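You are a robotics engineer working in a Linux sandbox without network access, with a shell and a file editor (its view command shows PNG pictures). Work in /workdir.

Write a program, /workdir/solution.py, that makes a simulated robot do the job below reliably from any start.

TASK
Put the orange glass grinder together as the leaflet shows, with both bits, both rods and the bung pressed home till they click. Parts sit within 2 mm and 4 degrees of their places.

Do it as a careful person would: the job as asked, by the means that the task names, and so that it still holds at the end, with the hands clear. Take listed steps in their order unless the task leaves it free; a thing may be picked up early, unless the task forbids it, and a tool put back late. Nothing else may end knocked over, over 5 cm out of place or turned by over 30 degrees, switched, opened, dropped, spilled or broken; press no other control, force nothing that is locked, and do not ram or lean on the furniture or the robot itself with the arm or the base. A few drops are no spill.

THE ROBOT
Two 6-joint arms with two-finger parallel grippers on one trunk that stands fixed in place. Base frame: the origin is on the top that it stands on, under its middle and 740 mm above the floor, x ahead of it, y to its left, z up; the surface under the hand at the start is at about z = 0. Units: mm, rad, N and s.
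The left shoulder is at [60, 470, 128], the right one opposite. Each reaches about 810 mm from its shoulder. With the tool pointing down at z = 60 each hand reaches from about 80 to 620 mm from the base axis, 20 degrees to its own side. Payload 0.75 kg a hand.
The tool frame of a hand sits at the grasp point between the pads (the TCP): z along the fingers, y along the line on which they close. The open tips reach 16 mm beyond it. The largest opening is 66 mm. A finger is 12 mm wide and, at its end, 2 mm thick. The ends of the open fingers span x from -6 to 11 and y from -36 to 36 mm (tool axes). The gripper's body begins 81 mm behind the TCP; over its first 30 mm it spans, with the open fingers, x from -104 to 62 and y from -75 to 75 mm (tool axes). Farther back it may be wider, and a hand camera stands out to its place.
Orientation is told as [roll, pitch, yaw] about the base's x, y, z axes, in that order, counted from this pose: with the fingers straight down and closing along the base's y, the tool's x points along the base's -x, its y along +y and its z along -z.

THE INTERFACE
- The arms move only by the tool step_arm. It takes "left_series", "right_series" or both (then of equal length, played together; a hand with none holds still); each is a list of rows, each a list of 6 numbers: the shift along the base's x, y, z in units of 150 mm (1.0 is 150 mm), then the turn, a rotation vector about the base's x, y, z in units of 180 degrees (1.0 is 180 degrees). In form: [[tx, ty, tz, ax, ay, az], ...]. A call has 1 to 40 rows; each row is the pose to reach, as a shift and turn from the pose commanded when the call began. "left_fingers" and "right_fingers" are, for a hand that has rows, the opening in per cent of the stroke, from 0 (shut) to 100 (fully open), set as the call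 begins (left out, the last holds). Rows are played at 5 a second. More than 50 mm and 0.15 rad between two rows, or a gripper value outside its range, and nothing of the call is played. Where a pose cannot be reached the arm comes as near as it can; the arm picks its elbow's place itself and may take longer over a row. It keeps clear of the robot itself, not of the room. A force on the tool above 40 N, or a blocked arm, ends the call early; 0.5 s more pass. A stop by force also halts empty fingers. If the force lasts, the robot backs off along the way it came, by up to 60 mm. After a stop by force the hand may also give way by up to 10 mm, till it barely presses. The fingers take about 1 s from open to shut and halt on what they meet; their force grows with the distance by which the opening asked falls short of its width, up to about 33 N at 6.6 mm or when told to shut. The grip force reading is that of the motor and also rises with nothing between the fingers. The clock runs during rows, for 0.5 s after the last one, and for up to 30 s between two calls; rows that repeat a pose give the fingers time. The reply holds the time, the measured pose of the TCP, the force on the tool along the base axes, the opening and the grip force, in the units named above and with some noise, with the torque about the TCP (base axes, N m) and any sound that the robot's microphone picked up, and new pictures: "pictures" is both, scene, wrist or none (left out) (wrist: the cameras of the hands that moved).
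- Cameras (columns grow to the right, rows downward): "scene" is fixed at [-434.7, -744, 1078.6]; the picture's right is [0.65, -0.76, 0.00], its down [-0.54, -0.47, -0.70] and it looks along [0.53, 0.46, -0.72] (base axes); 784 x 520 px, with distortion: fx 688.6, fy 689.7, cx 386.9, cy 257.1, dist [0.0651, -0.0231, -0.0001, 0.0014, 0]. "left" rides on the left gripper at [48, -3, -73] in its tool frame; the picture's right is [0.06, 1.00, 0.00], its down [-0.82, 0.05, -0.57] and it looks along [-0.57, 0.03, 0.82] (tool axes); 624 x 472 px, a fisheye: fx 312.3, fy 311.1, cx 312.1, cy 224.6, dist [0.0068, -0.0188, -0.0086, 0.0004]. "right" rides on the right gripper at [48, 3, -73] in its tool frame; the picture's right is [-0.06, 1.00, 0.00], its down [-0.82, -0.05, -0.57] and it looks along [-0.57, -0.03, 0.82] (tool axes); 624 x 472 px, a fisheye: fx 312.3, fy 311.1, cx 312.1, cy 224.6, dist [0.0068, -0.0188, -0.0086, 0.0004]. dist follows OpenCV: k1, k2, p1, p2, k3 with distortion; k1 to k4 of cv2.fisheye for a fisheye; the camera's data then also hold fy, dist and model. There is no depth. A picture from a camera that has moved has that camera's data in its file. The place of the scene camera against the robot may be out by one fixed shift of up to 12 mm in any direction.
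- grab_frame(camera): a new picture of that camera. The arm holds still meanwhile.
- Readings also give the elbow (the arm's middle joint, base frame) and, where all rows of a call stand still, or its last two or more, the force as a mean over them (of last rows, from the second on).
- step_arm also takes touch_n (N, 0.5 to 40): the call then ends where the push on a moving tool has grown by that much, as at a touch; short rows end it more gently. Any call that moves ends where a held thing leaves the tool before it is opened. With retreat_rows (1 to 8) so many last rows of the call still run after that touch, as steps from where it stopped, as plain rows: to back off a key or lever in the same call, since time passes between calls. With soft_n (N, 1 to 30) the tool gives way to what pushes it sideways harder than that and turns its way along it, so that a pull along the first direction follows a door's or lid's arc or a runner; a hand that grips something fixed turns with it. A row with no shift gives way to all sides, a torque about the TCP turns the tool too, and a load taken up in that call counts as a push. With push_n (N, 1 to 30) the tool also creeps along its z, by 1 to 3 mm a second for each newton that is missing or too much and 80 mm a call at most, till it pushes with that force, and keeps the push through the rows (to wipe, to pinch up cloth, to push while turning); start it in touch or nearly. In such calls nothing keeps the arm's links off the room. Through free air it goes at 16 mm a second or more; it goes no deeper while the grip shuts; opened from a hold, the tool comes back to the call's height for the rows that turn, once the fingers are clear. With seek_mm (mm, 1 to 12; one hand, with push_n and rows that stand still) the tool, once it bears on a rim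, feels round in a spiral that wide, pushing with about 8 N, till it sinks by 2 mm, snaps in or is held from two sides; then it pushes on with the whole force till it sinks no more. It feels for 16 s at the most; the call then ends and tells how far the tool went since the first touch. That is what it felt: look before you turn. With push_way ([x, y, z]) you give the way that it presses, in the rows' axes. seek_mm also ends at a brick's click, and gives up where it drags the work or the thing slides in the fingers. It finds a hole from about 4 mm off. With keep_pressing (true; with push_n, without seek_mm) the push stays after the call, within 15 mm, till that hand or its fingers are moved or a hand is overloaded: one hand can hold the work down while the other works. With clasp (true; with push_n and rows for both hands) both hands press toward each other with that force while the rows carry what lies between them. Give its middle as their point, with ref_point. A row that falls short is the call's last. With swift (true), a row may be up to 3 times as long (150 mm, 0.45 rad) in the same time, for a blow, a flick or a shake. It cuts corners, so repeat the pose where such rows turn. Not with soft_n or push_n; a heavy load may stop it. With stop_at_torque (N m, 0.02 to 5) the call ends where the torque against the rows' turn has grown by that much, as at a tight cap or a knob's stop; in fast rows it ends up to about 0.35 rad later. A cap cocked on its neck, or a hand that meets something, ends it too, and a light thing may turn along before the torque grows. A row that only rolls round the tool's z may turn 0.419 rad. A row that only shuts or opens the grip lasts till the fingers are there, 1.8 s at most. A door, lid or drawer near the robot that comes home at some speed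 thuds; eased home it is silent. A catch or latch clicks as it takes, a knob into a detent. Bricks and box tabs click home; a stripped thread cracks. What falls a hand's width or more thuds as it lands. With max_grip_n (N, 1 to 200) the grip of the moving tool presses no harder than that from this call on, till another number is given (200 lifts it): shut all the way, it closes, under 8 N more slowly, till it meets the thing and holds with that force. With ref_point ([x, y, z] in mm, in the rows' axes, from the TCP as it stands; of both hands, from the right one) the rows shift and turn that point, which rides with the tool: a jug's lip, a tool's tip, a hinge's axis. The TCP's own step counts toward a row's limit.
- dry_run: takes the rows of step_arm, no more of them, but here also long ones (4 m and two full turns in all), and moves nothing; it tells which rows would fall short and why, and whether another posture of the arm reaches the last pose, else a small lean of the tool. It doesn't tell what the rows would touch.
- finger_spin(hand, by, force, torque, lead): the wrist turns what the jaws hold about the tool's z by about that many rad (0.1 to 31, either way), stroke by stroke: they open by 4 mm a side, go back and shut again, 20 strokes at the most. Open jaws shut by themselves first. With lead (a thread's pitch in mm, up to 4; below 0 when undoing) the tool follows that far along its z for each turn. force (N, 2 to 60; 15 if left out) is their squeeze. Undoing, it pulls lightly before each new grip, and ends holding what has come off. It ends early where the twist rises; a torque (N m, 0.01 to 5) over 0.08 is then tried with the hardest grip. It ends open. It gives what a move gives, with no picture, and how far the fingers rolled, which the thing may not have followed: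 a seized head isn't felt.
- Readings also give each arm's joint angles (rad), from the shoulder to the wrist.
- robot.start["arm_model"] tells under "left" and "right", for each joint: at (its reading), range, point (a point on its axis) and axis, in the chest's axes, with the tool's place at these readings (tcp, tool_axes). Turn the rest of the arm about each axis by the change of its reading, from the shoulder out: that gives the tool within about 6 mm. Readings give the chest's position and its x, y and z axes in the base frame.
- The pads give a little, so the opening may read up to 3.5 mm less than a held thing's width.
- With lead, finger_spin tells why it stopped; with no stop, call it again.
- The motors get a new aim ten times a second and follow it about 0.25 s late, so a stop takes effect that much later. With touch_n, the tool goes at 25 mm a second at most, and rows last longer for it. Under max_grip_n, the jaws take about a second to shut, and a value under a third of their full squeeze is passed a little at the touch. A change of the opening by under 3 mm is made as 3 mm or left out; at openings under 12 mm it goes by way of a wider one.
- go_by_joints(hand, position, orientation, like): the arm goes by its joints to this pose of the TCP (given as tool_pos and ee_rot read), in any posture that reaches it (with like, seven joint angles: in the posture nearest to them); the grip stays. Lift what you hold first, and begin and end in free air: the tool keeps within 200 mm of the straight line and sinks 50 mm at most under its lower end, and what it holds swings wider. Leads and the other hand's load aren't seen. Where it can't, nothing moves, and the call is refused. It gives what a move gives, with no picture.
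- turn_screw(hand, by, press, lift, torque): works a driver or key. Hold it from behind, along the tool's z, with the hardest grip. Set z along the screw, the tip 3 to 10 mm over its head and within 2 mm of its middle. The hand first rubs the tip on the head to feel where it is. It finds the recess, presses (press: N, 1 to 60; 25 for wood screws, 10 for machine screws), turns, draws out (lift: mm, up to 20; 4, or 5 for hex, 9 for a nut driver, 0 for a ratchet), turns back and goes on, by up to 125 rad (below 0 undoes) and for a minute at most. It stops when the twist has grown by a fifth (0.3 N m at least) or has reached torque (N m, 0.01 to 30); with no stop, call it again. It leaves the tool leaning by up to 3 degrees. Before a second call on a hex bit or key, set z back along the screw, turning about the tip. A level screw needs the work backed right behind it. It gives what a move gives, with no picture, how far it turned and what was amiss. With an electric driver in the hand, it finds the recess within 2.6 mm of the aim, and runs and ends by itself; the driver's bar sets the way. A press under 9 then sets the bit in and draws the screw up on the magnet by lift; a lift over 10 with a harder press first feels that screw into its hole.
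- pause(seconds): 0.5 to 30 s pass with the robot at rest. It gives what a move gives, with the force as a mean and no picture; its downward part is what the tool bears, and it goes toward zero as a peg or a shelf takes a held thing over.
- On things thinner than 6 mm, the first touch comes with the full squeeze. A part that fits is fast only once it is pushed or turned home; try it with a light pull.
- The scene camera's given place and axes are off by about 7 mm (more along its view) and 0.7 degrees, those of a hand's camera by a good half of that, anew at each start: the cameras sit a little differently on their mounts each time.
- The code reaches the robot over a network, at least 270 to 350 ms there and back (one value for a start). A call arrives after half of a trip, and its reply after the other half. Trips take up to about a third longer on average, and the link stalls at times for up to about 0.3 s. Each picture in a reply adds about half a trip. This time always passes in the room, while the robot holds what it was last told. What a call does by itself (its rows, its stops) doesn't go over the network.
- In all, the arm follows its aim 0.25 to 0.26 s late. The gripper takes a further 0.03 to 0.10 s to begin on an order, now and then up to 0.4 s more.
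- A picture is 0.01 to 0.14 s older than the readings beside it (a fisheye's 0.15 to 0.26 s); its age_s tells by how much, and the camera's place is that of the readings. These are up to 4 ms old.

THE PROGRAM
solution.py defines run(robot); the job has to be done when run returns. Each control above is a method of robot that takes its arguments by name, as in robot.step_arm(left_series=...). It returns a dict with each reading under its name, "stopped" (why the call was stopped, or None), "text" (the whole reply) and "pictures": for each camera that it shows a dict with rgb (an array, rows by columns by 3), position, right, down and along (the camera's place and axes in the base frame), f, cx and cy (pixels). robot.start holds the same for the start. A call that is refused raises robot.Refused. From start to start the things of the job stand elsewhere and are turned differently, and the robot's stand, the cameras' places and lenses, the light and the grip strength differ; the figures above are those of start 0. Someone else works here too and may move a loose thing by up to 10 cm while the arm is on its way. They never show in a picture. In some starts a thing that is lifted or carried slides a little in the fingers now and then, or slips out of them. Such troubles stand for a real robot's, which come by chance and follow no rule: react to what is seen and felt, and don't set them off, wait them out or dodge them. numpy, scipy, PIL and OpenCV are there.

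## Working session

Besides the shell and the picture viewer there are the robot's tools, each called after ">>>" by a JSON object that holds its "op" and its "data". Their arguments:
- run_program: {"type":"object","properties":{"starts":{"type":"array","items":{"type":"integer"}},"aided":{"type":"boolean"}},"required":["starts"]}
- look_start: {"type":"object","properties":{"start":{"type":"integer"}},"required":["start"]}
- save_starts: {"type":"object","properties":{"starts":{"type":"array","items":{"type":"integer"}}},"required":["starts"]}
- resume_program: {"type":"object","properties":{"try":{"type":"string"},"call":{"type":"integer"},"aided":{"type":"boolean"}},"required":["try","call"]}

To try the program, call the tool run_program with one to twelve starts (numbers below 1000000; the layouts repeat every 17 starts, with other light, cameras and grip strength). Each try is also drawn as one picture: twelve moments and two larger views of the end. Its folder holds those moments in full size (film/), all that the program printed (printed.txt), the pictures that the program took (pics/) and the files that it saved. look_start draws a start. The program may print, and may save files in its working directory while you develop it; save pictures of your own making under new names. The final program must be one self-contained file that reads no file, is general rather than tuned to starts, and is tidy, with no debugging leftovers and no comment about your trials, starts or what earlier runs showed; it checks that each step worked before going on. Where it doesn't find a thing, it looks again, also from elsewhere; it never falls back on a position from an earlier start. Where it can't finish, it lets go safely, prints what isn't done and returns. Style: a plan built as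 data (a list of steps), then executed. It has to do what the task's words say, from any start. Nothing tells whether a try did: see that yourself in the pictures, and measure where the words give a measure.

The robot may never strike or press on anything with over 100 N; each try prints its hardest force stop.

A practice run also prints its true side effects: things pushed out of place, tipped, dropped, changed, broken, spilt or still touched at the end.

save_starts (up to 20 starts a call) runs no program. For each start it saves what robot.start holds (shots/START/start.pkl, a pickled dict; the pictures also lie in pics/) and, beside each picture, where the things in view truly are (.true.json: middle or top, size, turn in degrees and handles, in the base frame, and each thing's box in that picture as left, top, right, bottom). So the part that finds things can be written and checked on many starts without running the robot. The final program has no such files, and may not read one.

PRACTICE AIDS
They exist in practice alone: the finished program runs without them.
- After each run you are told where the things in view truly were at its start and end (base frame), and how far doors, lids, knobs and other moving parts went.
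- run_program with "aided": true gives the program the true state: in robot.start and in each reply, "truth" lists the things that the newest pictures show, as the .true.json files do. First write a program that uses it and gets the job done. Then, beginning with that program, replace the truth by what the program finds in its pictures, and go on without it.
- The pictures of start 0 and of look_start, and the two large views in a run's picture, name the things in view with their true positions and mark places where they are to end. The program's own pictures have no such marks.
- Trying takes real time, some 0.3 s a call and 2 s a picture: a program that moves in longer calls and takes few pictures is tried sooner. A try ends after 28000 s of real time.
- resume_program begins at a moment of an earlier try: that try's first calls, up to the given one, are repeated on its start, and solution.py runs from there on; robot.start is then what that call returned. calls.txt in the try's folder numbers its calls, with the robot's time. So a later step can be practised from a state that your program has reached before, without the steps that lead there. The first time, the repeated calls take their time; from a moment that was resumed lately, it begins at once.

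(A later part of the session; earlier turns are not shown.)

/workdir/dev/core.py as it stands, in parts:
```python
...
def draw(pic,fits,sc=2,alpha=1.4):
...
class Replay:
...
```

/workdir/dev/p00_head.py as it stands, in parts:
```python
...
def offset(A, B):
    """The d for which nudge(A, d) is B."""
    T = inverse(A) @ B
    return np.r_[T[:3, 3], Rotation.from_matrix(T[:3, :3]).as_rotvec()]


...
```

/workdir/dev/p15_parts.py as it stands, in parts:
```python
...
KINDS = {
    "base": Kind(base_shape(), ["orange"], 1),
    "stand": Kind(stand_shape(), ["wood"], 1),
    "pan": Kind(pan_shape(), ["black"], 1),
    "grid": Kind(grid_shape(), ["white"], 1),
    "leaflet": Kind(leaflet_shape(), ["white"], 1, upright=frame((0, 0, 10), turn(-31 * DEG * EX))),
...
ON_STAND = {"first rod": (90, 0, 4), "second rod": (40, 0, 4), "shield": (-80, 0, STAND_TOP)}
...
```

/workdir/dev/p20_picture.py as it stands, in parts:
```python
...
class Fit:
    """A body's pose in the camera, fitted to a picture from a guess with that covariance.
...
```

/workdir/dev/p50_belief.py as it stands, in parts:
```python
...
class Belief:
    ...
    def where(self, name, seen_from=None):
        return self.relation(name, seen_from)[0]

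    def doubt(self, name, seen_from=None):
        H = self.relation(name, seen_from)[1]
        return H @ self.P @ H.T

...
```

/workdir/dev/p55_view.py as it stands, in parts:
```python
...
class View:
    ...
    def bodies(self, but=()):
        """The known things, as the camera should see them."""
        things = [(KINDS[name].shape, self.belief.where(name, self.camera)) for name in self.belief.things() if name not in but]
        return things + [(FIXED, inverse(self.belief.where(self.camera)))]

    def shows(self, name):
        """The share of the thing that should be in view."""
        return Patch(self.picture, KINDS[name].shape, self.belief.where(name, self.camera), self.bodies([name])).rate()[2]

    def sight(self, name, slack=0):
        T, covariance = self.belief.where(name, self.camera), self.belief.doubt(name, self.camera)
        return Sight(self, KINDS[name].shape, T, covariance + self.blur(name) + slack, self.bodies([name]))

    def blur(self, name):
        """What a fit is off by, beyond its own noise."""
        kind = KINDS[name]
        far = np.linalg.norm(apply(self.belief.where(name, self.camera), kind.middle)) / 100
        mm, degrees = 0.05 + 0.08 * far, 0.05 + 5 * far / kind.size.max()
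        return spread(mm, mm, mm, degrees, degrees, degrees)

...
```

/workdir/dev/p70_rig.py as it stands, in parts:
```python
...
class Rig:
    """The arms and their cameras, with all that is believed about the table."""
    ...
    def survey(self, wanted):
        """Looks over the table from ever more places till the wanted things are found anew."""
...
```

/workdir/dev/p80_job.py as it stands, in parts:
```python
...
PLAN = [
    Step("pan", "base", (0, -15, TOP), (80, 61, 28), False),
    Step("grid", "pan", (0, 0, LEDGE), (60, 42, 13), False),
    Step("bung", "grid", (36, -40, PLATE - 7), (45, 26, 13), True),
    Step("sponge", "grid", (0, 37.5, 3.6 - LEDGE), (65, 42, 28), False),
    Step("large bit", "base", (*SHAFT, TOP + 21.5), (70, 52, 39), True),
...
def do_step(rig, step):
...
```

```bash
cd /workdir/dev && cat x_log.py core.py sv.py sc.py tr.py dbg1.py mk.sh; cat ../runs/015_start2/printed.txt; python3 sc.py 015_start2 105 172
```

```text
import pickle, time, traceback, os
_run = run
class Recorder:
    def __init__(s, robot):
        s.robot, s.Refused, s.start, s.log = robot, robot.Refused, robot.start, []
    def pack(s, r):
        r = dict(r); r['pictures'] = {k: {**d, 'rgb': cv2.imencode('.png', d['rgb'])[1]} for k, d in (r.get('pictures') or {}).items()}
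        return r
    def __getattr__(s, name):
        def call(**k):
            r = getattr(s.robot, name)(**k); s.log.append((name, k, s.pack(r))); return r
        return call
_print = print
_views = []
_learn, _view, _sight = View.learn, Rig.view, View.sight
def learn(s, name, sight, limit=60):
    ok = _learn(s, name, sight, limit)
    px = s.picture.project(apply(sight.fit.pose, sight.fit.outline.points)) if sight.fit and hasattr(sight.fit, 'merit') else None
    s.notes.append(dict(name=name, ok=ok, score=sight.score, agreement=sight.agreement, share=sight.share, support=sight.support, surprise=getattr(sight, 'surprise', -1), px=px,
        merit=None if px is None else sight.fit.merit, pose=sight.fit.pose if sight.fit else None, info=sight.fit.info if sight.fit else None,
        where={n: s.belief.where(n) for n in s.belief.things() + [s.hand, s.camera]}, doubt=s.belief.doubt(name, s.hand)))
    return ok
def view(s, hand):
    v = _view(s, hand); v.notes = []; _views.append(dict(call=len(s.robot.log), hand=hand, notes=v.notes, held=s.held(hand))); return v
View.learn, Rig.view = learn, view
def run(robot):
    global print
    rec = Recorder(robot)
    print = lambda *a: _print(f'[{len(rec.log)}]', *a)
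    try: _run(rec)
    except Exception: _print(traceback.format_exc())
    pickle.dump(dict(start=rec.pack(robot.start), log=rec.log, views=_views), open('log.pkl', 'wb'))
import glob,json,pickle,os
_d=os.path.dirname(os.path.abspath(__file__))
for _f in sorted(glob.glob(_d+'/p[0-9][0-9]_*.py')): exec(compile(open(_f).read(),_f,'exec'))
from scipy.optimize import least_squares
np.set_printoptions(precision=2,suppress=True,linewidth=200)
R0=np.diag([-1.,1,-1])
def loadpic(f):
    j=json.load(open(f[:-4]+'.json')); j['rgb']=cv2.imread(f)[:,:,::-1].copy(); return j
def toolT(r,h): return frame(r[h+'_tool_pos'],Rotation.from_euler('xyz',r[h+'_ee_rot']).as_matrix()@R0)
def grid_(ims,n):
    ims=list(ims)
    while len(ims)%n: ims.append(ims[0]*0)
    return np.vstack([np.hstack(ims[i:i+n]) for i in range(0,len(ims),n)])
def draw(pic,fits,sc=2,alpha=1.4):
    im=cv2.resize(cv2.convertScaleAbs(pic.rgb[:,:,::-1],alpha=alpha),None,fx=sc,fy=sc,interpolation=cv2.INTER_CUBIC)
    for f in fits:
        if not hasattr(f,'merit'): continue
        px=pic.project(apply(f.pose,f.outline.points))
        for p,m in zip(px,f.merit):
            q=(p+.5)*sc-.5
            cv2.circle(im,(int(q[0]*8),int(q[1]*8)),8,(0,255,0) if m>.3 else (255,0,255),-1,cv2.LINE_AA,3)
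    return im
def gn(res,v,iters=3,h=1e-4,c=2.0):
    v=np.array(v,float)
    for _ in range(iters):
        r=res(v); J=np.array([(res(v+h*e)-r)/h for e in np.eye(len(v))]).T
        for k in range(3):
            rr=r if k==0 else r+J@d
            w=1/(1+(rr/c)**2) if c else np.ones(len(r))
            H=(J.T*w)@J; d=-np.linalg.solve(H,J.T@(w*r))
        v=v+d
    return v,res(v),np.linalg.inv(H)

def loadlog(d):
    L=pickle.load(open(f'/workdir/runs/{d}/log.pkl','rb'))
    for e in L['log']:
        if 'pic' in e: e['pic']['rgb']=cv2.imdecode(e['pic']['rgb'],1)
    return L
def crop(im,px,half,size=240):
    M=np.array([[size/2/half,0,size/2-px[0]*size/2/half],[0,size/2/half,size/2-px[1]*size/2/half]])
    return cv2.warpAffine(im,M,(size,size),flags=cv2.INTER_CUBIC)
class Done(BaseException): pass
class Replay:
    class Refused(Exception): pass
    def __init__(s,run,upto=10**9):
        s.L=pickle.load(open(f'/workdir/runs/{run}/log.pkl','rb')); s.start=s.unpack(s.L['start']); s.log=[]; s.upto=upto; s.strict=True
    def unpack(s,r): return {**r,'pictures':{k:{**d,'rgb':cv2.imdecode(d['rgb'],1)} for k,d in r['pictures'].items()}}
    def __getattr__(s,name):
        def call(**k):
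            if len(s.log)>=min(s.upto,len(s.L['log'])): raise Done()
            n,k0,r=s.L['log'][len(s.log)]
            if n!=name or set(k)!=set(k0):
                print('diverged at',len(s.log)+1,name,n); raise Done()
            s.log.append(0); return s.unpack(r)
        return call
def relook(run,rig=None,upto=10**9):
    """yields (call, rig, hand) for each picture of a run, with the arms' readings kept up"""
    R=Replay(run); rig=Rig(R)
    for i,(n,k,r) in enumerate(R.L['log']):
        if i>=upto: break
        if n=='grab_frame':
            R.log=[0]*i; yield i+1,rig,k['camera']
        else:
            a=rig.arms[k.get('hand') or ('left' if 'left_series' in k else 'right')]; a.read(r); rig.belief.track(a)
"""sv.py RUN FIRST LAST [scale] : contact sheet of the looks between two call numbers"""
from core import *
import sys
L=pickle.load(open(f'/workdir/runs/{sys.argv[1]}/log.pkl','rb')); a,b=int(sys.argv[2]),int(sys.argv[3]); sc=float(sys.argv[4]) if len(sys.argv)>4 else 1
ims=[]
for v in L['views']:
    if a<=v['call']<=b:
        im=cv2.imdecode(L['log'][v['call']-1][2]['pictures'][v['hand']]['rgb'],1)[:,:,::-1]
        im=cv2.resize(cv2.convertScaleAbs(im,alpha=1.4),None,fx=sc,fy=sc,interpolation=cv2.INTER_CUBIC if sc>1 else cv2.INTER_AREA)
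        for n in v['notes']:
            if n['px'] is not None:
                for p,m in zip(n['px'],n['merit']):
                    q=(p+.5)*sc-.5; cv2.circle(im,(int(q[0]*8),int(q[1]*8)),int(5+2*sc),((0,255,0) if n['ok'] else (0,255,255)) if m>.3 else (255,0,255),-1,cv2.LINE_AA,3)
        cv2.putText(im,str(v['call']),(5,22),0,.7,(255,255,255),2)
        if len(sys.argv)>5: im=im[:int(330*sc),int(112*sc):int(512*sc)]; cv2.putText(im,str(v['call']),(5,22),0,.7,(255,255,255),2)
        ims.append(im)
        print(v['call'],v['hand'][0],*[f"{n['name']}{'' if n['ok'] else '!!'} {n['score']:.2f} {n['agreement']:.2f} s{n['support']:.0f} x{n['surprise']:.0f} |" for n in v['notes']])
cv2.imwrite('/workdir/tmp/a.png',grid_(ims,max(1,min(len(ims),int(1950/ims[0].shape[1])))))
"""sc.py RUN FIRST LAST : the calls"""
from core import *
import sys
L=pickle.load(open(f'/workdir/runs/{sys.argv[1]}/log.pkl','rb')); a,b=int(sys.argv[2]),int(sys.argv[3])
for i,(n,k,r) in enumerate(L['log'],1):
    if a<=i<=b:
        if n=='grab_frame': print(i,'pic',k['camera']); continue
        if n=='go_by_joints': print(i,n,r[k['hand']+'_tool_pos']); continue
        h='left' if 'left_series' in k else 'right'; s=np.array(k[h+'_series'])
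        extra=[x for x in r['text'].split('\n') if not x.startswith(('clock','left_','right_','chest') ) and 'joints allow' not in x and not x.startswith(('zzz',))]
        print(i,h[0],len(s),(s[-1,:3]*150).round(1),{x:(round(y,1) if isinstance(y,float) else y) for x,y in k.items() if 'series' not in x and y is not None},'->',np.array(r[h+'_tool_pos']),'F',np.array(r[h+'_force']),'w',r[h+'_grip_width'],r[h+'_finger_force'],' '.join(extra)[:260])
"""tr.py RUN [calls...] : true places in the base's axes, from an aided log"""
from core import *
import sys
L=pickle.load(open(f'/workdir/runs/{sys.argv[1]}/log.pkl','rb')); want=[int(a) for a in sys.argv[2:]] or [len(L['log'])]
last={t['name']+str(i if 'rod' in t['name'] else ''):t for i,t in enumerate(L['start']['truth'])}
for i,(n,k,r) in enumerate(L['log'],1):
    if r.get('truth') and n=='grab_frame':
        for j,t in enumerate(r['truth']): last[t['name']]={**t,'call':i}
    if i in want:
        print('call',i)
        for nm,t in last.items():
            if t.get('call',0)>=i-3: print('  ',{k:v for k,v in t.items() if 'box' not in k})
from core import *
R=Replay('014_start2'); rig=Rig(R)
_route=Room.route
def route(s,start,goal,sp):
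    global last; last=(s,start,goal,sp); return _route(s,start,goal,sp)
Room.route=route
try:
    rig.survey(set(KINDS) - set(ON_STAND))
    for step in PLAN: do_step(rig,step)
except (Trouble,Done) as t: print(repr(t),len(R.log))
s,start,goal,sp=last
print(start,goal,s.clearance(np.linspace(start,goal,12),sp))
print(rig.belief.links_at('left',start)[2],rig.belief.links_at('left',goal)[2])
pickle.dump(last,open('/workdir/tmp/route.pkl','wb'))
#!/bin/bash
cd /workdir/dev; cat p[0-9][0-9]_*.py "$@" > /workdir/solution.py
[14] pan left 0.09 tilt 8 False
[34]    vantage [41.5 -2.4  0.4] ['base', 'pan']
[36]    halt 80 ['base', 'pan'] [1.1  1.65 0.51]
[38]    halt 61 ['base', 'pan'] [0.51 1.01 0.13]
[46]    halt 28 ['base', 'pan'] [0.42 1.29 0.63]
[47]    push [0.47 0.8  1.34] [  5.2 -14.    4.4] 0 None
[50]    after ['base', 'pan'] [ 0.36 -0.01  0.76]
[54] grid right 0.11 tilt 0 False
[69]    vantage [59.  39.2  0.5] ['pan', 'grid']
[71]    halt 60 ['grid'] [0.96 1.78 0.21]
[75]    halt 42 ['grid'] [ 0.68 -2.16  0.43]
[78]    halt 13 ['grid'] [0.13 0.02 0.14]
[79]    push [0.86 0.49 0.56] [-2.2 -4.1  2.9] 0 None
[82]    after ['grid'] [ 0.2  -0.65  0.35]
[86] bung left 0.5 tilt 8 False
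[103]    vantage [ 0.1 -3.   0.6] ['grid', 'bung']
[105]    halt 45 ['grid', 'bung'] [0.98 0.77 1.18]
[108]    halt 26 ['grid', 'bung'] [0.38 2.29 0.39]
[112]    halt 13 ['grid', 'bung'] [ 0.07 -4.44  0.45]
[113]    push [0.28 3.07 0.29] [ 0.  -1.2  7.1] 0 None
[114]    press 14 [0.98 0.14 0.67] [ 1.2 -7.2 16.5] 0 None
[115]    press 20 [1.94 0.15 1.83] [ 0.8 -3.2 24.3] 0 None
[116]    press 27 [2.14 0.2  2.33] [-0.2  0.7 28.3] 0 None
[117]    relax [1.65 0.31 1.01] [0.  4.3 9.5] 0 None
[120]    after ['grid', 'bung'] [0.47 0.91 1.77]
[124] sponge right 0.09 tilt 8 False
[138]    vantage [1.7 3.5 0.6] ['stand', 'grid', 'sponge']
[139]    halt 65 ['stand', 'grid', 'sponge'] [1.11 3.36 0.41]
[141]    halt 42 ['stand', 'grid', 'sponge'] [ 0.31 -1.    0.31]
[144]    halt 28 ['stand', 'grid', 'sponge'] [ 0.35 -0.38  0.32]
[145]    push [ 0.59 -0.67  0.69] [-0.6  1.9  9.1] 0 None
[148]    after ['stand', 'grid', 'sponge'] [ 0.42 -0.06  0.62]
[151] large bit right 0.1 tilt 0 False
[170]    vantage [2.3 0.2 0.2] ['grid', 'stand']
[172] TROUBLE large bit lost sight of it in the hand
105 pic left
106 l 6 [1.9 2.1 3. ] {} -> [141.1 -70.4 142.3] F [  3.  -18.8   3.1] w 18.9 26.9 
107 l 2 [ 0.1  0.7 -0.1] {} -> [141.2 -69.7 141.8] F [  3.4 -19.5   2.8] w 18.9 27.3 
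108 pic left
109 l 5 [ -0.2  -1.6 -40.1] {} -> [140.9 -70.9 124.7] F [-1.5  4.3  1.2] w 20.3 27.6 
110 l 2 [ 0.1  1.  -0.1] {} -> [140.9 -70.2 123.1] F [-0.4  1.   2. ] w 20.5 26.7 
111 l 2 [ 0.2  0.5 -0. ] {} -> [140.8 -69.3 122. ] F [ 0.4 -2.6  3.1] w 20.5 26.9 
112 pic left
113 l 12 [0. 0. 0.] {'push_n': 5, 'push_way': [0, 0, -1], 'soft_n': 2} -> [141.  -69.3 116.5] F [ 0.  -1.2  7.1] w 20.5 27.1 
114 l 12 [0. 0. 0.] {'push_n': 14, 'push_way': [0, 0, -1], 'soft_n': 2} -> [141.  -69.9 113.5] F [ 1.2 -7.2 16.5] w 20.5 26.9 heard: snap
115 l 12 [0. 0. 0.] {'push_n': 20, 'push_way': [0, 0, -1], 'soft_n': 2} -> [141.  -70.4 113.4] F [ 0.8 -3.2 24.3] w 20.5 26.5 
116 l 12 [0. 0. 0.] {'push_n': 27, 'push_way': [0, 0, -1], 'soft_n': 2} -> [141.  -70.4 113.4] F [-0.2  0.7 28.3] w 20.5 27.0 
117 l 8 [0. 0. 0.] {'push_n': 1, 'push_way': [0, 0, -1]} -> [141.2 -70.4 113.6] F [0.  4.3 9.5] w 20.5 27.4 
118 l 6 [0. 0. 0.] {'left_fingers': 56.1} -> [144.2 -70.4 114.1] F [ 0.9  0.7 -0.5] w 37.4 0.1 
119 l 8 [-0.4  1.4 45.3] {} -> [143.2 -67.  144.9] F [-2.9 14.9 -4.6] w 37.4 0.0 
120 pic left
121 go_by_joints [142.7, -66.9, 145.5]
122 l 29 [148.2 538.7 158.5] {} -> [288.9 470.5 319.4] F [-4.5 -0.6 -0.8] w 37.4 0.0 
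123 r 17 [  -2.7  283.4 -219.2] {'right_fingers': 100.0} -> [ 282.6 -188.8  110.4] F [ 0.6 -0.6  4.8] w 66.1 0.0 
124 pic right
125 r 7 [ 0.3 26.   6.8] {'right_fingers': 77.3} -> [ 281.4 -164.9  112.7] F [-5.6 -6.9 -1.7] w 50.9 0.0 
126 r 5 [  1.4   0.6 -20.3] {} -> [ 284.1 -162.7   95.4] F [ 0.8 -0.1  4.3] w 50.9 0.0 
127 pic right
128 r 2 [0. 0. 0.] {'right_fingers': 62.1} -> [ 284.3 -163.1   93.7] F [1.8 0.8 3.8] w 41.0 0.0 
129 r 6 [ -1.3   0.3 -22.8] {} -> [ 282.1 -162.8   71.9] F [-1.1 -0.3  2.2] w 41.0 0.0 
130 pic right
131 r 6 [  0.9   0.1 -22.1] {} -> [ 284.  -161.5   49.7] F [0.3 0.1 4.4] w 41.0 0.1 
132 r 2 [-1.  -1.  -0.1] {} -> [ 283.2 -162.4   48.4] F [-0.3  0.7  0.9] w 41.0 0.1 
133 pic right
134 r 8 [0. 0. 0.] {'max_grip_n': 6, 'right_fingers': 0.0} -> [ 282.3 -163.2   48.1] F [-1.2 -0.6  5.5] w 25.6 6.8 
135 r 13 [ 1.1 -1.3 78.5] {} -> [ 281.4 -164.8  111.4] F [-0.1  1.1 -6.1] w 25.6 6.8 
136 pic right
137 r 33 [-67.2 122.3  65.7] {} -> [215.3 -42.8 192.9] F [-2.  -2.   1.3] w 25.6 6.6 
138 pic right
139 pic right
140 r 7 [  1.   -1.5 -27.6] {} -> [216.8 -43.5 165.5] F [0.8 1.1 4.4] w 25.6 6.6 
141 pic right
142 r 5 [ -1.1   0.5 -13. ] {} -> [216.3 -42.7 152.3] F [0.  0.  2.9] w 25.6 6.8 
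143 r 2 [ 0.2 -0.4 -0. ] {} -> [216.7 -42.9 152. ] F [0.6 0.3 3.6] w 25.6 7.2 
144 pic right
145 r 12 [0. 0. 0.] {'push_n': 5, 'push_way': [0, 0, -1], 'soft_n': 2} -> [216.7 -42.6 123.7] F [-0.6  1.9  9.1] w 25.6 6.9 
146 r 6 [0. 0. 0.] {'right_fingers': 62.1} -> [216.5 -43.4 120.8] F [-0.3  0.1  2.4] w 40.7 0.1 
147 r 8 [-2.1 -3.1 52.1] {} -> [215.2 -45.8 153.2] F [ 0.3  0.9 -5.3] w 40.7 0.0 
148 pic right
149 go_by_joints [214.9, -46.0, 154.7]
150 r 17 [167.1 -88.  -77.3] {'right_fingers': 100.0} -> [ 380.6 -134.8   86.8] F [0.1 0.7 2.9] w 65.5 0.1 
151 pic right
152 r 5 [ 0.6  3.4 12.2] {'right_fingers': 66.7} -> [ 381.3 -132.5   95.2] F [-7.9 -8.8 -1.9] w 44.8 0.1 
153 r 6 [  2.   -0.3 -25.2] {} -> [ 384.1 -131.    73.4] F [0.4 0.8 3.5] w 44.8 0.1 
154 pic right
155 r 2 [0. 0. 0.] {'right_fingers': 51.5} -> [ 383.2 -131.9   70.8] F [-5.9 -6.1  0.3] w 32.9 0.1 
156 r 6 [ -2.3   1.4 -23. ] {} -> [ 383.5 -131.    50.7] F [-0.3 -1.9  2.9] w 32.9 0.0 
157 pic right
158 r 6 [ -0.   -1.  -22.4] {} -> [ 382.7 -130.3   28.2] F [0.2 0.5 4.2] w 32.9 0.0 
159 r 2 [-0.1 -1.2  0. ] {} -> [ 382.3 -130.6   26.9] F [-2.4 -2.7  0.8] w 32.9 0.0 
160 r 2 [ 0.2 -0.9  0. ] {} -> [ 382.2 -130.8   26.6] F [-0.1  0.5  0.6] w 32.9 0.0 
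161 r 2 [ 0.3 -0.8  0. ] {} -> [ 382.1 -132.5   25.8] F [2.1 0.6 1.4] w 32.9 0.0 
162 r 2 [ 0.4  0.6 -0. ] {} -> [ 382.  -132.7   25.6] F [-4.3 -3.2  0.2] w 32.9 0.1 
163 r 2 [ 0.5  0.8 -0. ] {} -> [ 382.  -132.7   25.4] F [-3.3 -3.5  1.4] w 32.9 0.1 
164 r 2 [ 0.5  0.8 -0. ] {} -> [ 382.5 -132.2   25.3] F [-0.2 -0.5  2.5] w 32.9 0.0 
165 pic right
166 r 8 [0. 0. 0.] {'max_grip_n': 200, 'right_fingers': 0.0} -> [ 383.  -131.9   24.9] F [0.5 1.4 5.9] w 16.9 26.8 
167 r 14 [ 0.3 -1.6 88.3] {} -> [ 382.2 -134.5   93.2] F [ 0.5  1.9 -5.8] w 16.9 26.9 
168 pic right
169 r 20 [-182.8   91.    75.6] {} -> [201.9 -45.7 189. ] F [-2.7 -9.5 -2.3] w 16.9 27.3 
170 pic right
171 r 2 [0.2 1.6 0. ] {} -> [202.3 -43.4 188.3] F [-2.2 -8.8 -1.7] w 16.9 27.3 
172 pic right
```

```bash
cd /workdir && ls runs | tail -20; ls runs/015_start2 | head -30; ls tmp | head -80; cat tmp/truth.txt | head -60
```

```text
007_start7
007_start8
007_start9
008_start0
008_start1
008_start2
009_start0
009_start2
010_start0
010_start2
011_start0
011_start2
012_start0
012_start2
013_start0
013_start2
014_start0
014_start2
015_start0
015_start2
calls.txt
film
film.png
log.pkl
pics
printed.txt
solution.py
a.png
b.png
c.png
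log.pkl
m0.png
m1.png
m2.png
m_base.png
m_bung.png
m_grid.png
m_large.png
m_pan.png
m_small.png
m_sponge.png
m_stand.png
o1.txt
o2.txt
route.pkl
truth.txt
0
    draining stand (429.0, 171.0, 16.0) [340.0, 60.0, 32.0] -90.0 0
    filler bung (366.0, -235.0, 10.0) [22.0, 22.0, 19.0] -137.0 0
    grinder leaflet (548.0, -292.0, 133.0) [420.0, 193.0, 265.0] -95.0 0
    grinder motor base (259.0, -94.0, 63.0) [170.0, 190.0, 126.0] -96.0 0
    grinder water pan (176.0, 179.0, 13.0) [136.0, 136.0, 26.0] 2.0 0
    grinder work grid (166.0, -284.0, 12.0) [129.0, 129.0, 23.0] 79.0 0
    large grinding bit (225.0, -410.0, 11.0) [19.0, 19.0, 22.0] 141.0 0
    shield rod (430.0, 81.0, 42.0) [16.0, 16.0, 75.0] -90.0 0
    shield rod (430.0, 131.0, 42.0) [16.0, 16.0, 75.0] -90.0 0
    small grinding bit (273.0, -271.0, 15.0) [14.0, 14.0, 29.0] -64.0 0
    splash shield (429.0, 251.0, 69.0) [138.0, 18.0, 102.0] -90.0 0
    wick sponge (285.0, -490.0, 23.0) [26.0, 13.0, 46.0] 141.0 0
1
    draining stand (378.0, 267.0, 16.0) [340.0, 60.0, 32.0] -71.0 0
    filler bung (397.0, -46.0, 10.0) [22.0, 22.0, 19.0] 143.0 0
    grinder leaflet (569.0, -228.0, 133.0) [420.0, 193.0, 265.0] -78.0 0
    grinder motor base (244.0, -48.0, 63.0) [170.0, 190.0, 126.0] -155.0 0
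    grinder water pan (117.0, 228.0, 13.0) [136.0, 136.0, 26.0] -27.0 0
    grinder work grid (111.0, -276.0, 12.0) [129.0, 129.0, 23.0] 76.0 0
    large grinding bit (274.0, -390.0, 11.0) [19.0, 19.0, 22.0] -95.0 0
    shield rod (391.0, 229.0, 42.0) [16.0, 16.0, 75.0] -71.0 0
    shield rod (407.0, 182.0, 42.0) [16.0, 16.0, 75.0] -71.0 0
    small grinding bit (387.0, -225.0, 15.0) [14.0, 14.0, 29.0] -29.0 0
    splash shield (352.0, 343.0, 69.0) [138.0, 18.0, 102.0] -71.0 0
    wick sponge (277.0, -201.0, 23.0) [26.0, 13.0, 46.0] 143.0 0
2
    draining stand (352.0, 240.0, 16.0) [340.0, 60.0, 32.0] -84.0 0
    filler bung (99.0, 83.0, 10.0) [22.0, 22.0, 19.0] 7.0 0
    grinder leaflet (550.0, -119.0, 133.0) [420.0, 193.0, 265.0] -93.0 0
    grinder motor base (194.0, -37.0, 63.0) [170.0, 190.0, 126.0] -91.0 0
    grinder water pan (144.0, 277.0, 13.0) [136.0, 136.0, 26.0] -91.0 0
    grinder work grid (139.0, -283.0, 12.0) [129.0, 129.0, 23.0] -20.0 0
    large grinding bit (381.0, -130.0, 11.0) [19.0, 19.0, 22.0] -25.0 0
    shield rod (356.0, 200.0, 42.0) [16.0, 16.0, 75.0] -84.0 0
    shield rod (361.0, 150.0, 42.0) [16.0, 16.0, 75.0] -84.0 0
    small grinding bit (313.0, -421.0, 15.0) [14.0, 14.0, 29.0] 36.0 0
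    splash shield (343.0, 319.0, 69.0) [138.0, 18.0, 102.0] -84.0 0
    wick sponge (283.0, -161.0, 23.0) [26.0, 13.0, 46.0] -172.0 0
3
    draining stand (389.0, 237.0, 16.0) [340.0, 60.0, 32.0] -91.0 0
    filler bung (436.0, 185.0, 11.0) [22.0, 22.0, 19.0] 87.0 90
    grinder leaflet (519.0, -232.0, 133.0) [420.0, 193.0, 265.0] -91.0 0
    grinder motor base (171.0, -6.0, 63.0) [170.0, 190.0, 126.0] 173.0 0
    grinder water pan (208.0, 193.0, 13.0) [136.0, 136.0, 26.0] 90.0 0
    grinder work grid (258.0, -251.0, 12.0) [129.0, 129.0, 23.0] -114.0 0
    large grinding bit (206.0, -418.0, 11.0) [19.0, 19.0, 22.0] 91.0 0
    shield rod (389.0, 147.0, 42.0) [16.0, 16.0, 75.0] -91.0 0
    shield rod (389.0, 197.0, 42.0) [16.0, 16.0, 75.0] -91.0 0
    small grinding bit (135.0, -176.0, 15.0) [14.0, 14.0, 29.0] 34.0 0
    splash shield (390.0, 317.0, 69.0) [138.0, 18.0, 102.0] -91.0 0
    wick sponge (63.0, -240.0, 23.0) [26.0, 13.0, 46.0] -165.0 0
4
    draining stand (519.0, 233.0, 16.0) [340.0, 60.0, 32.0] -75.0 0
    filler bung (229.0, 74.0, 10.0) [22.0, 22.0, 19.0] -65.0 0
    grinder leaflet (597.0, -214.0, 133.0) [420.0, 193.0, 265.0] -93.0 0
    grinder motor base (315.0, -50.0, 63.0) [170.0, 190.0, 126.0] -90.0 0
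    grinder water pan (148.0, 245.0, 13.0) [136.0, 136.0, 26.0] 124.0 0
    grinder work grid (56.0, -153.0, 12.0) [129.0, 129.0, 23.0] 39.0 0
    large grinding bit (437.0, -308.0, 11.0) [19.0, 19.0, 22.0] 71.0 0
```

```bash
cd /workdir/dev && export OMP_NUM_THREADS=1 && python3 sv.py 015_start2 165 172 1.55 c
```

```text
165 r large bit 0.61 0.62 s73 x0 |
168 r base 0.67 0.56 s73 x1 | large bit 0.67 0.61 s49 x0 |
170 r grid 0.87 0.86 s378 x2 | stand 0.89 0.95 s58 x2 | large bit!! 0.40 0.19 s28 x-1 |
172 r grid 0.87 0.90 s379 x4 | stand 0.89 0.95 s58 x1 | large bit!! 0.39 0.22 s28 x-1 |
```

View /workdir/tmp/a.png

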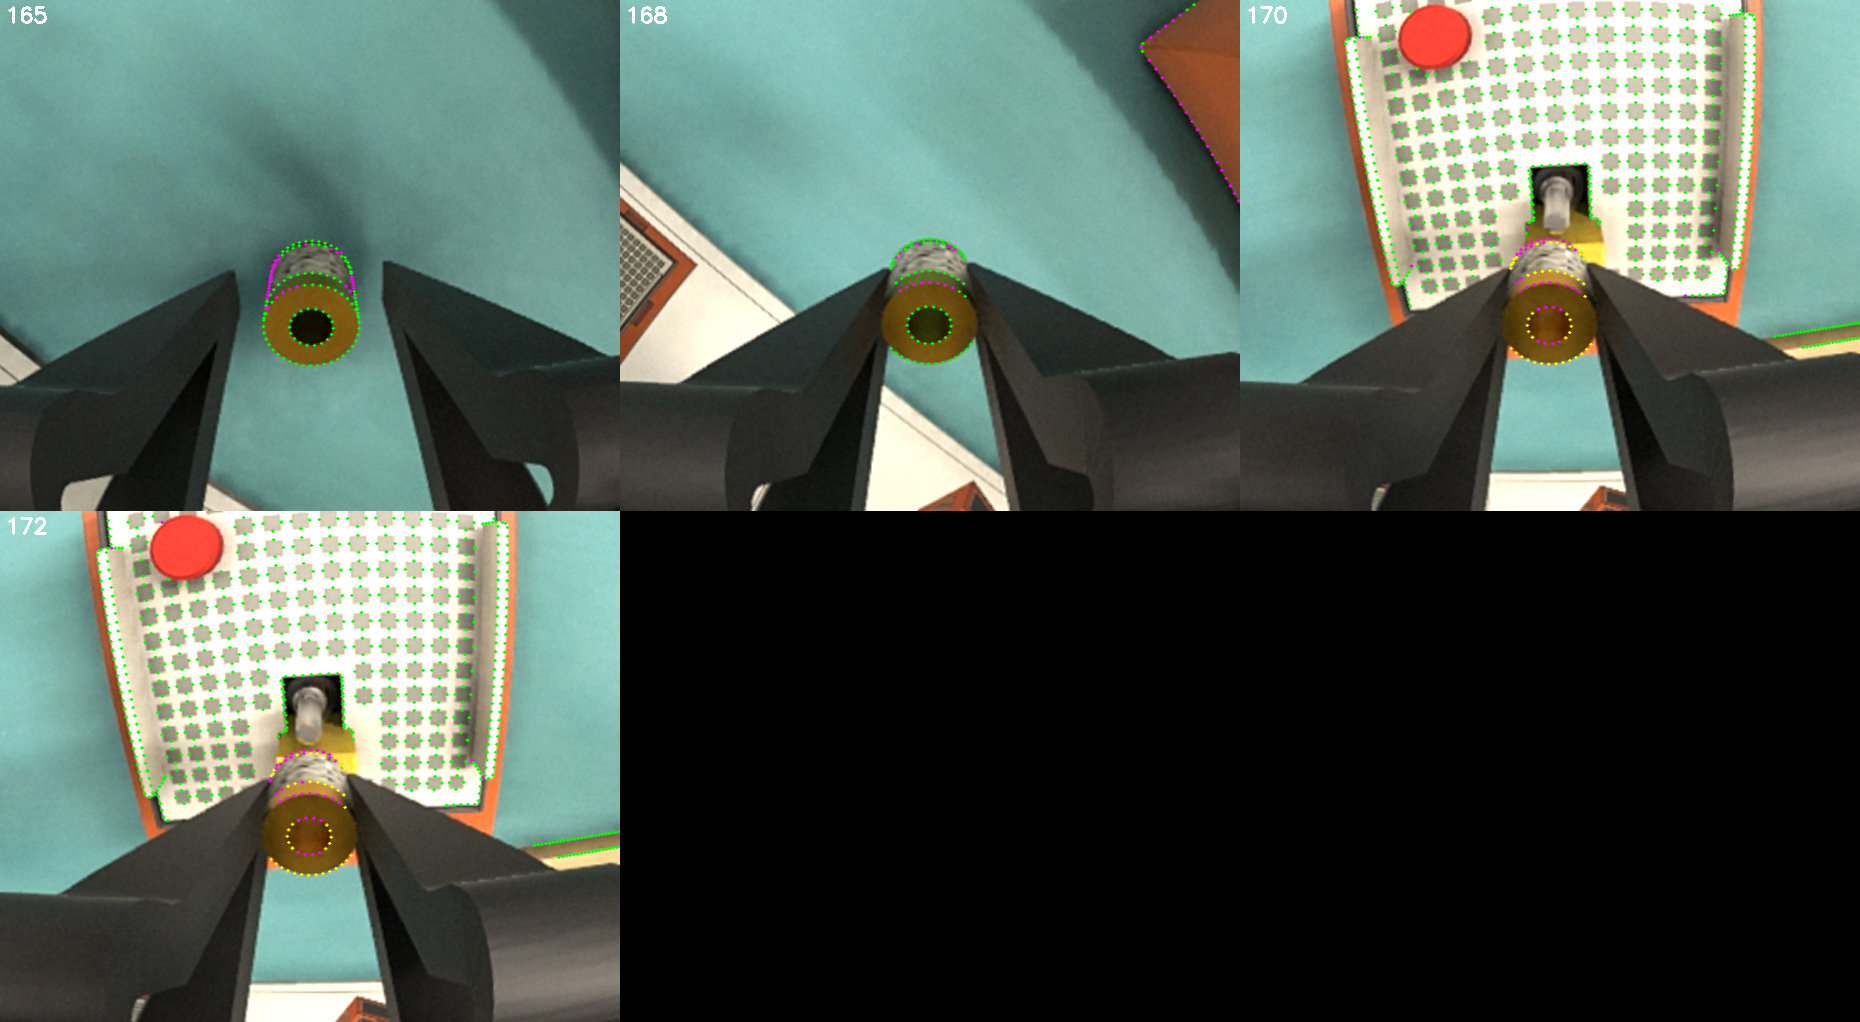

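```bash
cd /workdir/dev && export OMP_NUM_THREADS=1 && cat > dbg2.py <<'E'
from core import *
import time
R=Replay('015_start2'); rig=Rig(R)
_look=Rig.look
def look(s,hand,wanted=()):
    v=_look(s,hand,wanted); global last; last=v; return v
Rig.look=look
t=time.time()
try:
    rig.survey(set(KINDS) - set(ON_STAND))
    for step in PLAN: do_step(rig,step)
except (Trouble,Done) as e: print(repr(e),len(R.log),time.time()-t)
v=last
fits=[]
for n in ('base','pan','sponge','bung'):
    s=v.sight(n); print(n,v.shows(n),s.score,s.agreement,s.support,s.share)
    f=Fit(v.picture,KINDS[n].shape,v.belief.where(n,v.camera),v.belief.doubt(n,v.camera)+v.blur(n),v.bodies([n]),v.up)
    print('  ',f.score,f.support,offset(v.belief.where(n,v.camera),f.pose)*[1,1,1,57,57,57],np.sqrt(np.diag(v.belief.doubt(n,v.camera)))*[1,1,1,57,57,57]); fits.append(f)
cv2.imwrite('/workdir/tmp/a.png',draw(v.picture,fits,3,1.1)[:1000,300:1600])
E
python3 dbg2.py | tail -9
```

```text
Trouble('lost sight of it in the hand') 172 43.091949462890625
base 0.04787714543812105 0.0 0.7313015681944888 0.0 0.04787714543812105
   0.7935822709811088 93.5810049331667 [ 0.32 -0.15  0.21 -0.17  0.2   0.02] [0.44 0.31 0.28 0.12 0.11 0.09]
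pan 0.027580772261623324 0.0 0.6288653089755493 0.0 0.027580772261623324
   0.5454695686734874 47.30639417485576 [ 0.38  0.12 -0.03  0.01 -0.05 -0.19] [0.45 0.36 0.4  0.18 0.17 0.15]
sponge 0.5464249406980685 0.5947262280804978 0.790244736611256 14.212958293763268 0.5646434494195689
   0.5947262280804978 14.212958293763268 [-0.07 -0.2   0.05  0.03 -0.16 -0.07] [0.39 0.4  0.4  0.43 0.47 0.43]
bung 0.9908256880733946 0.7839065457523032 0.9574467899121771 37.70937365185238 0.9818181818181818
   0.7839065457523032 37.70937365185238 [ 0.02 -0.28  0.09 -0.16  0.3  -0.01] [0.32 0.31 0.46 0.61 0.59 1.11]
```

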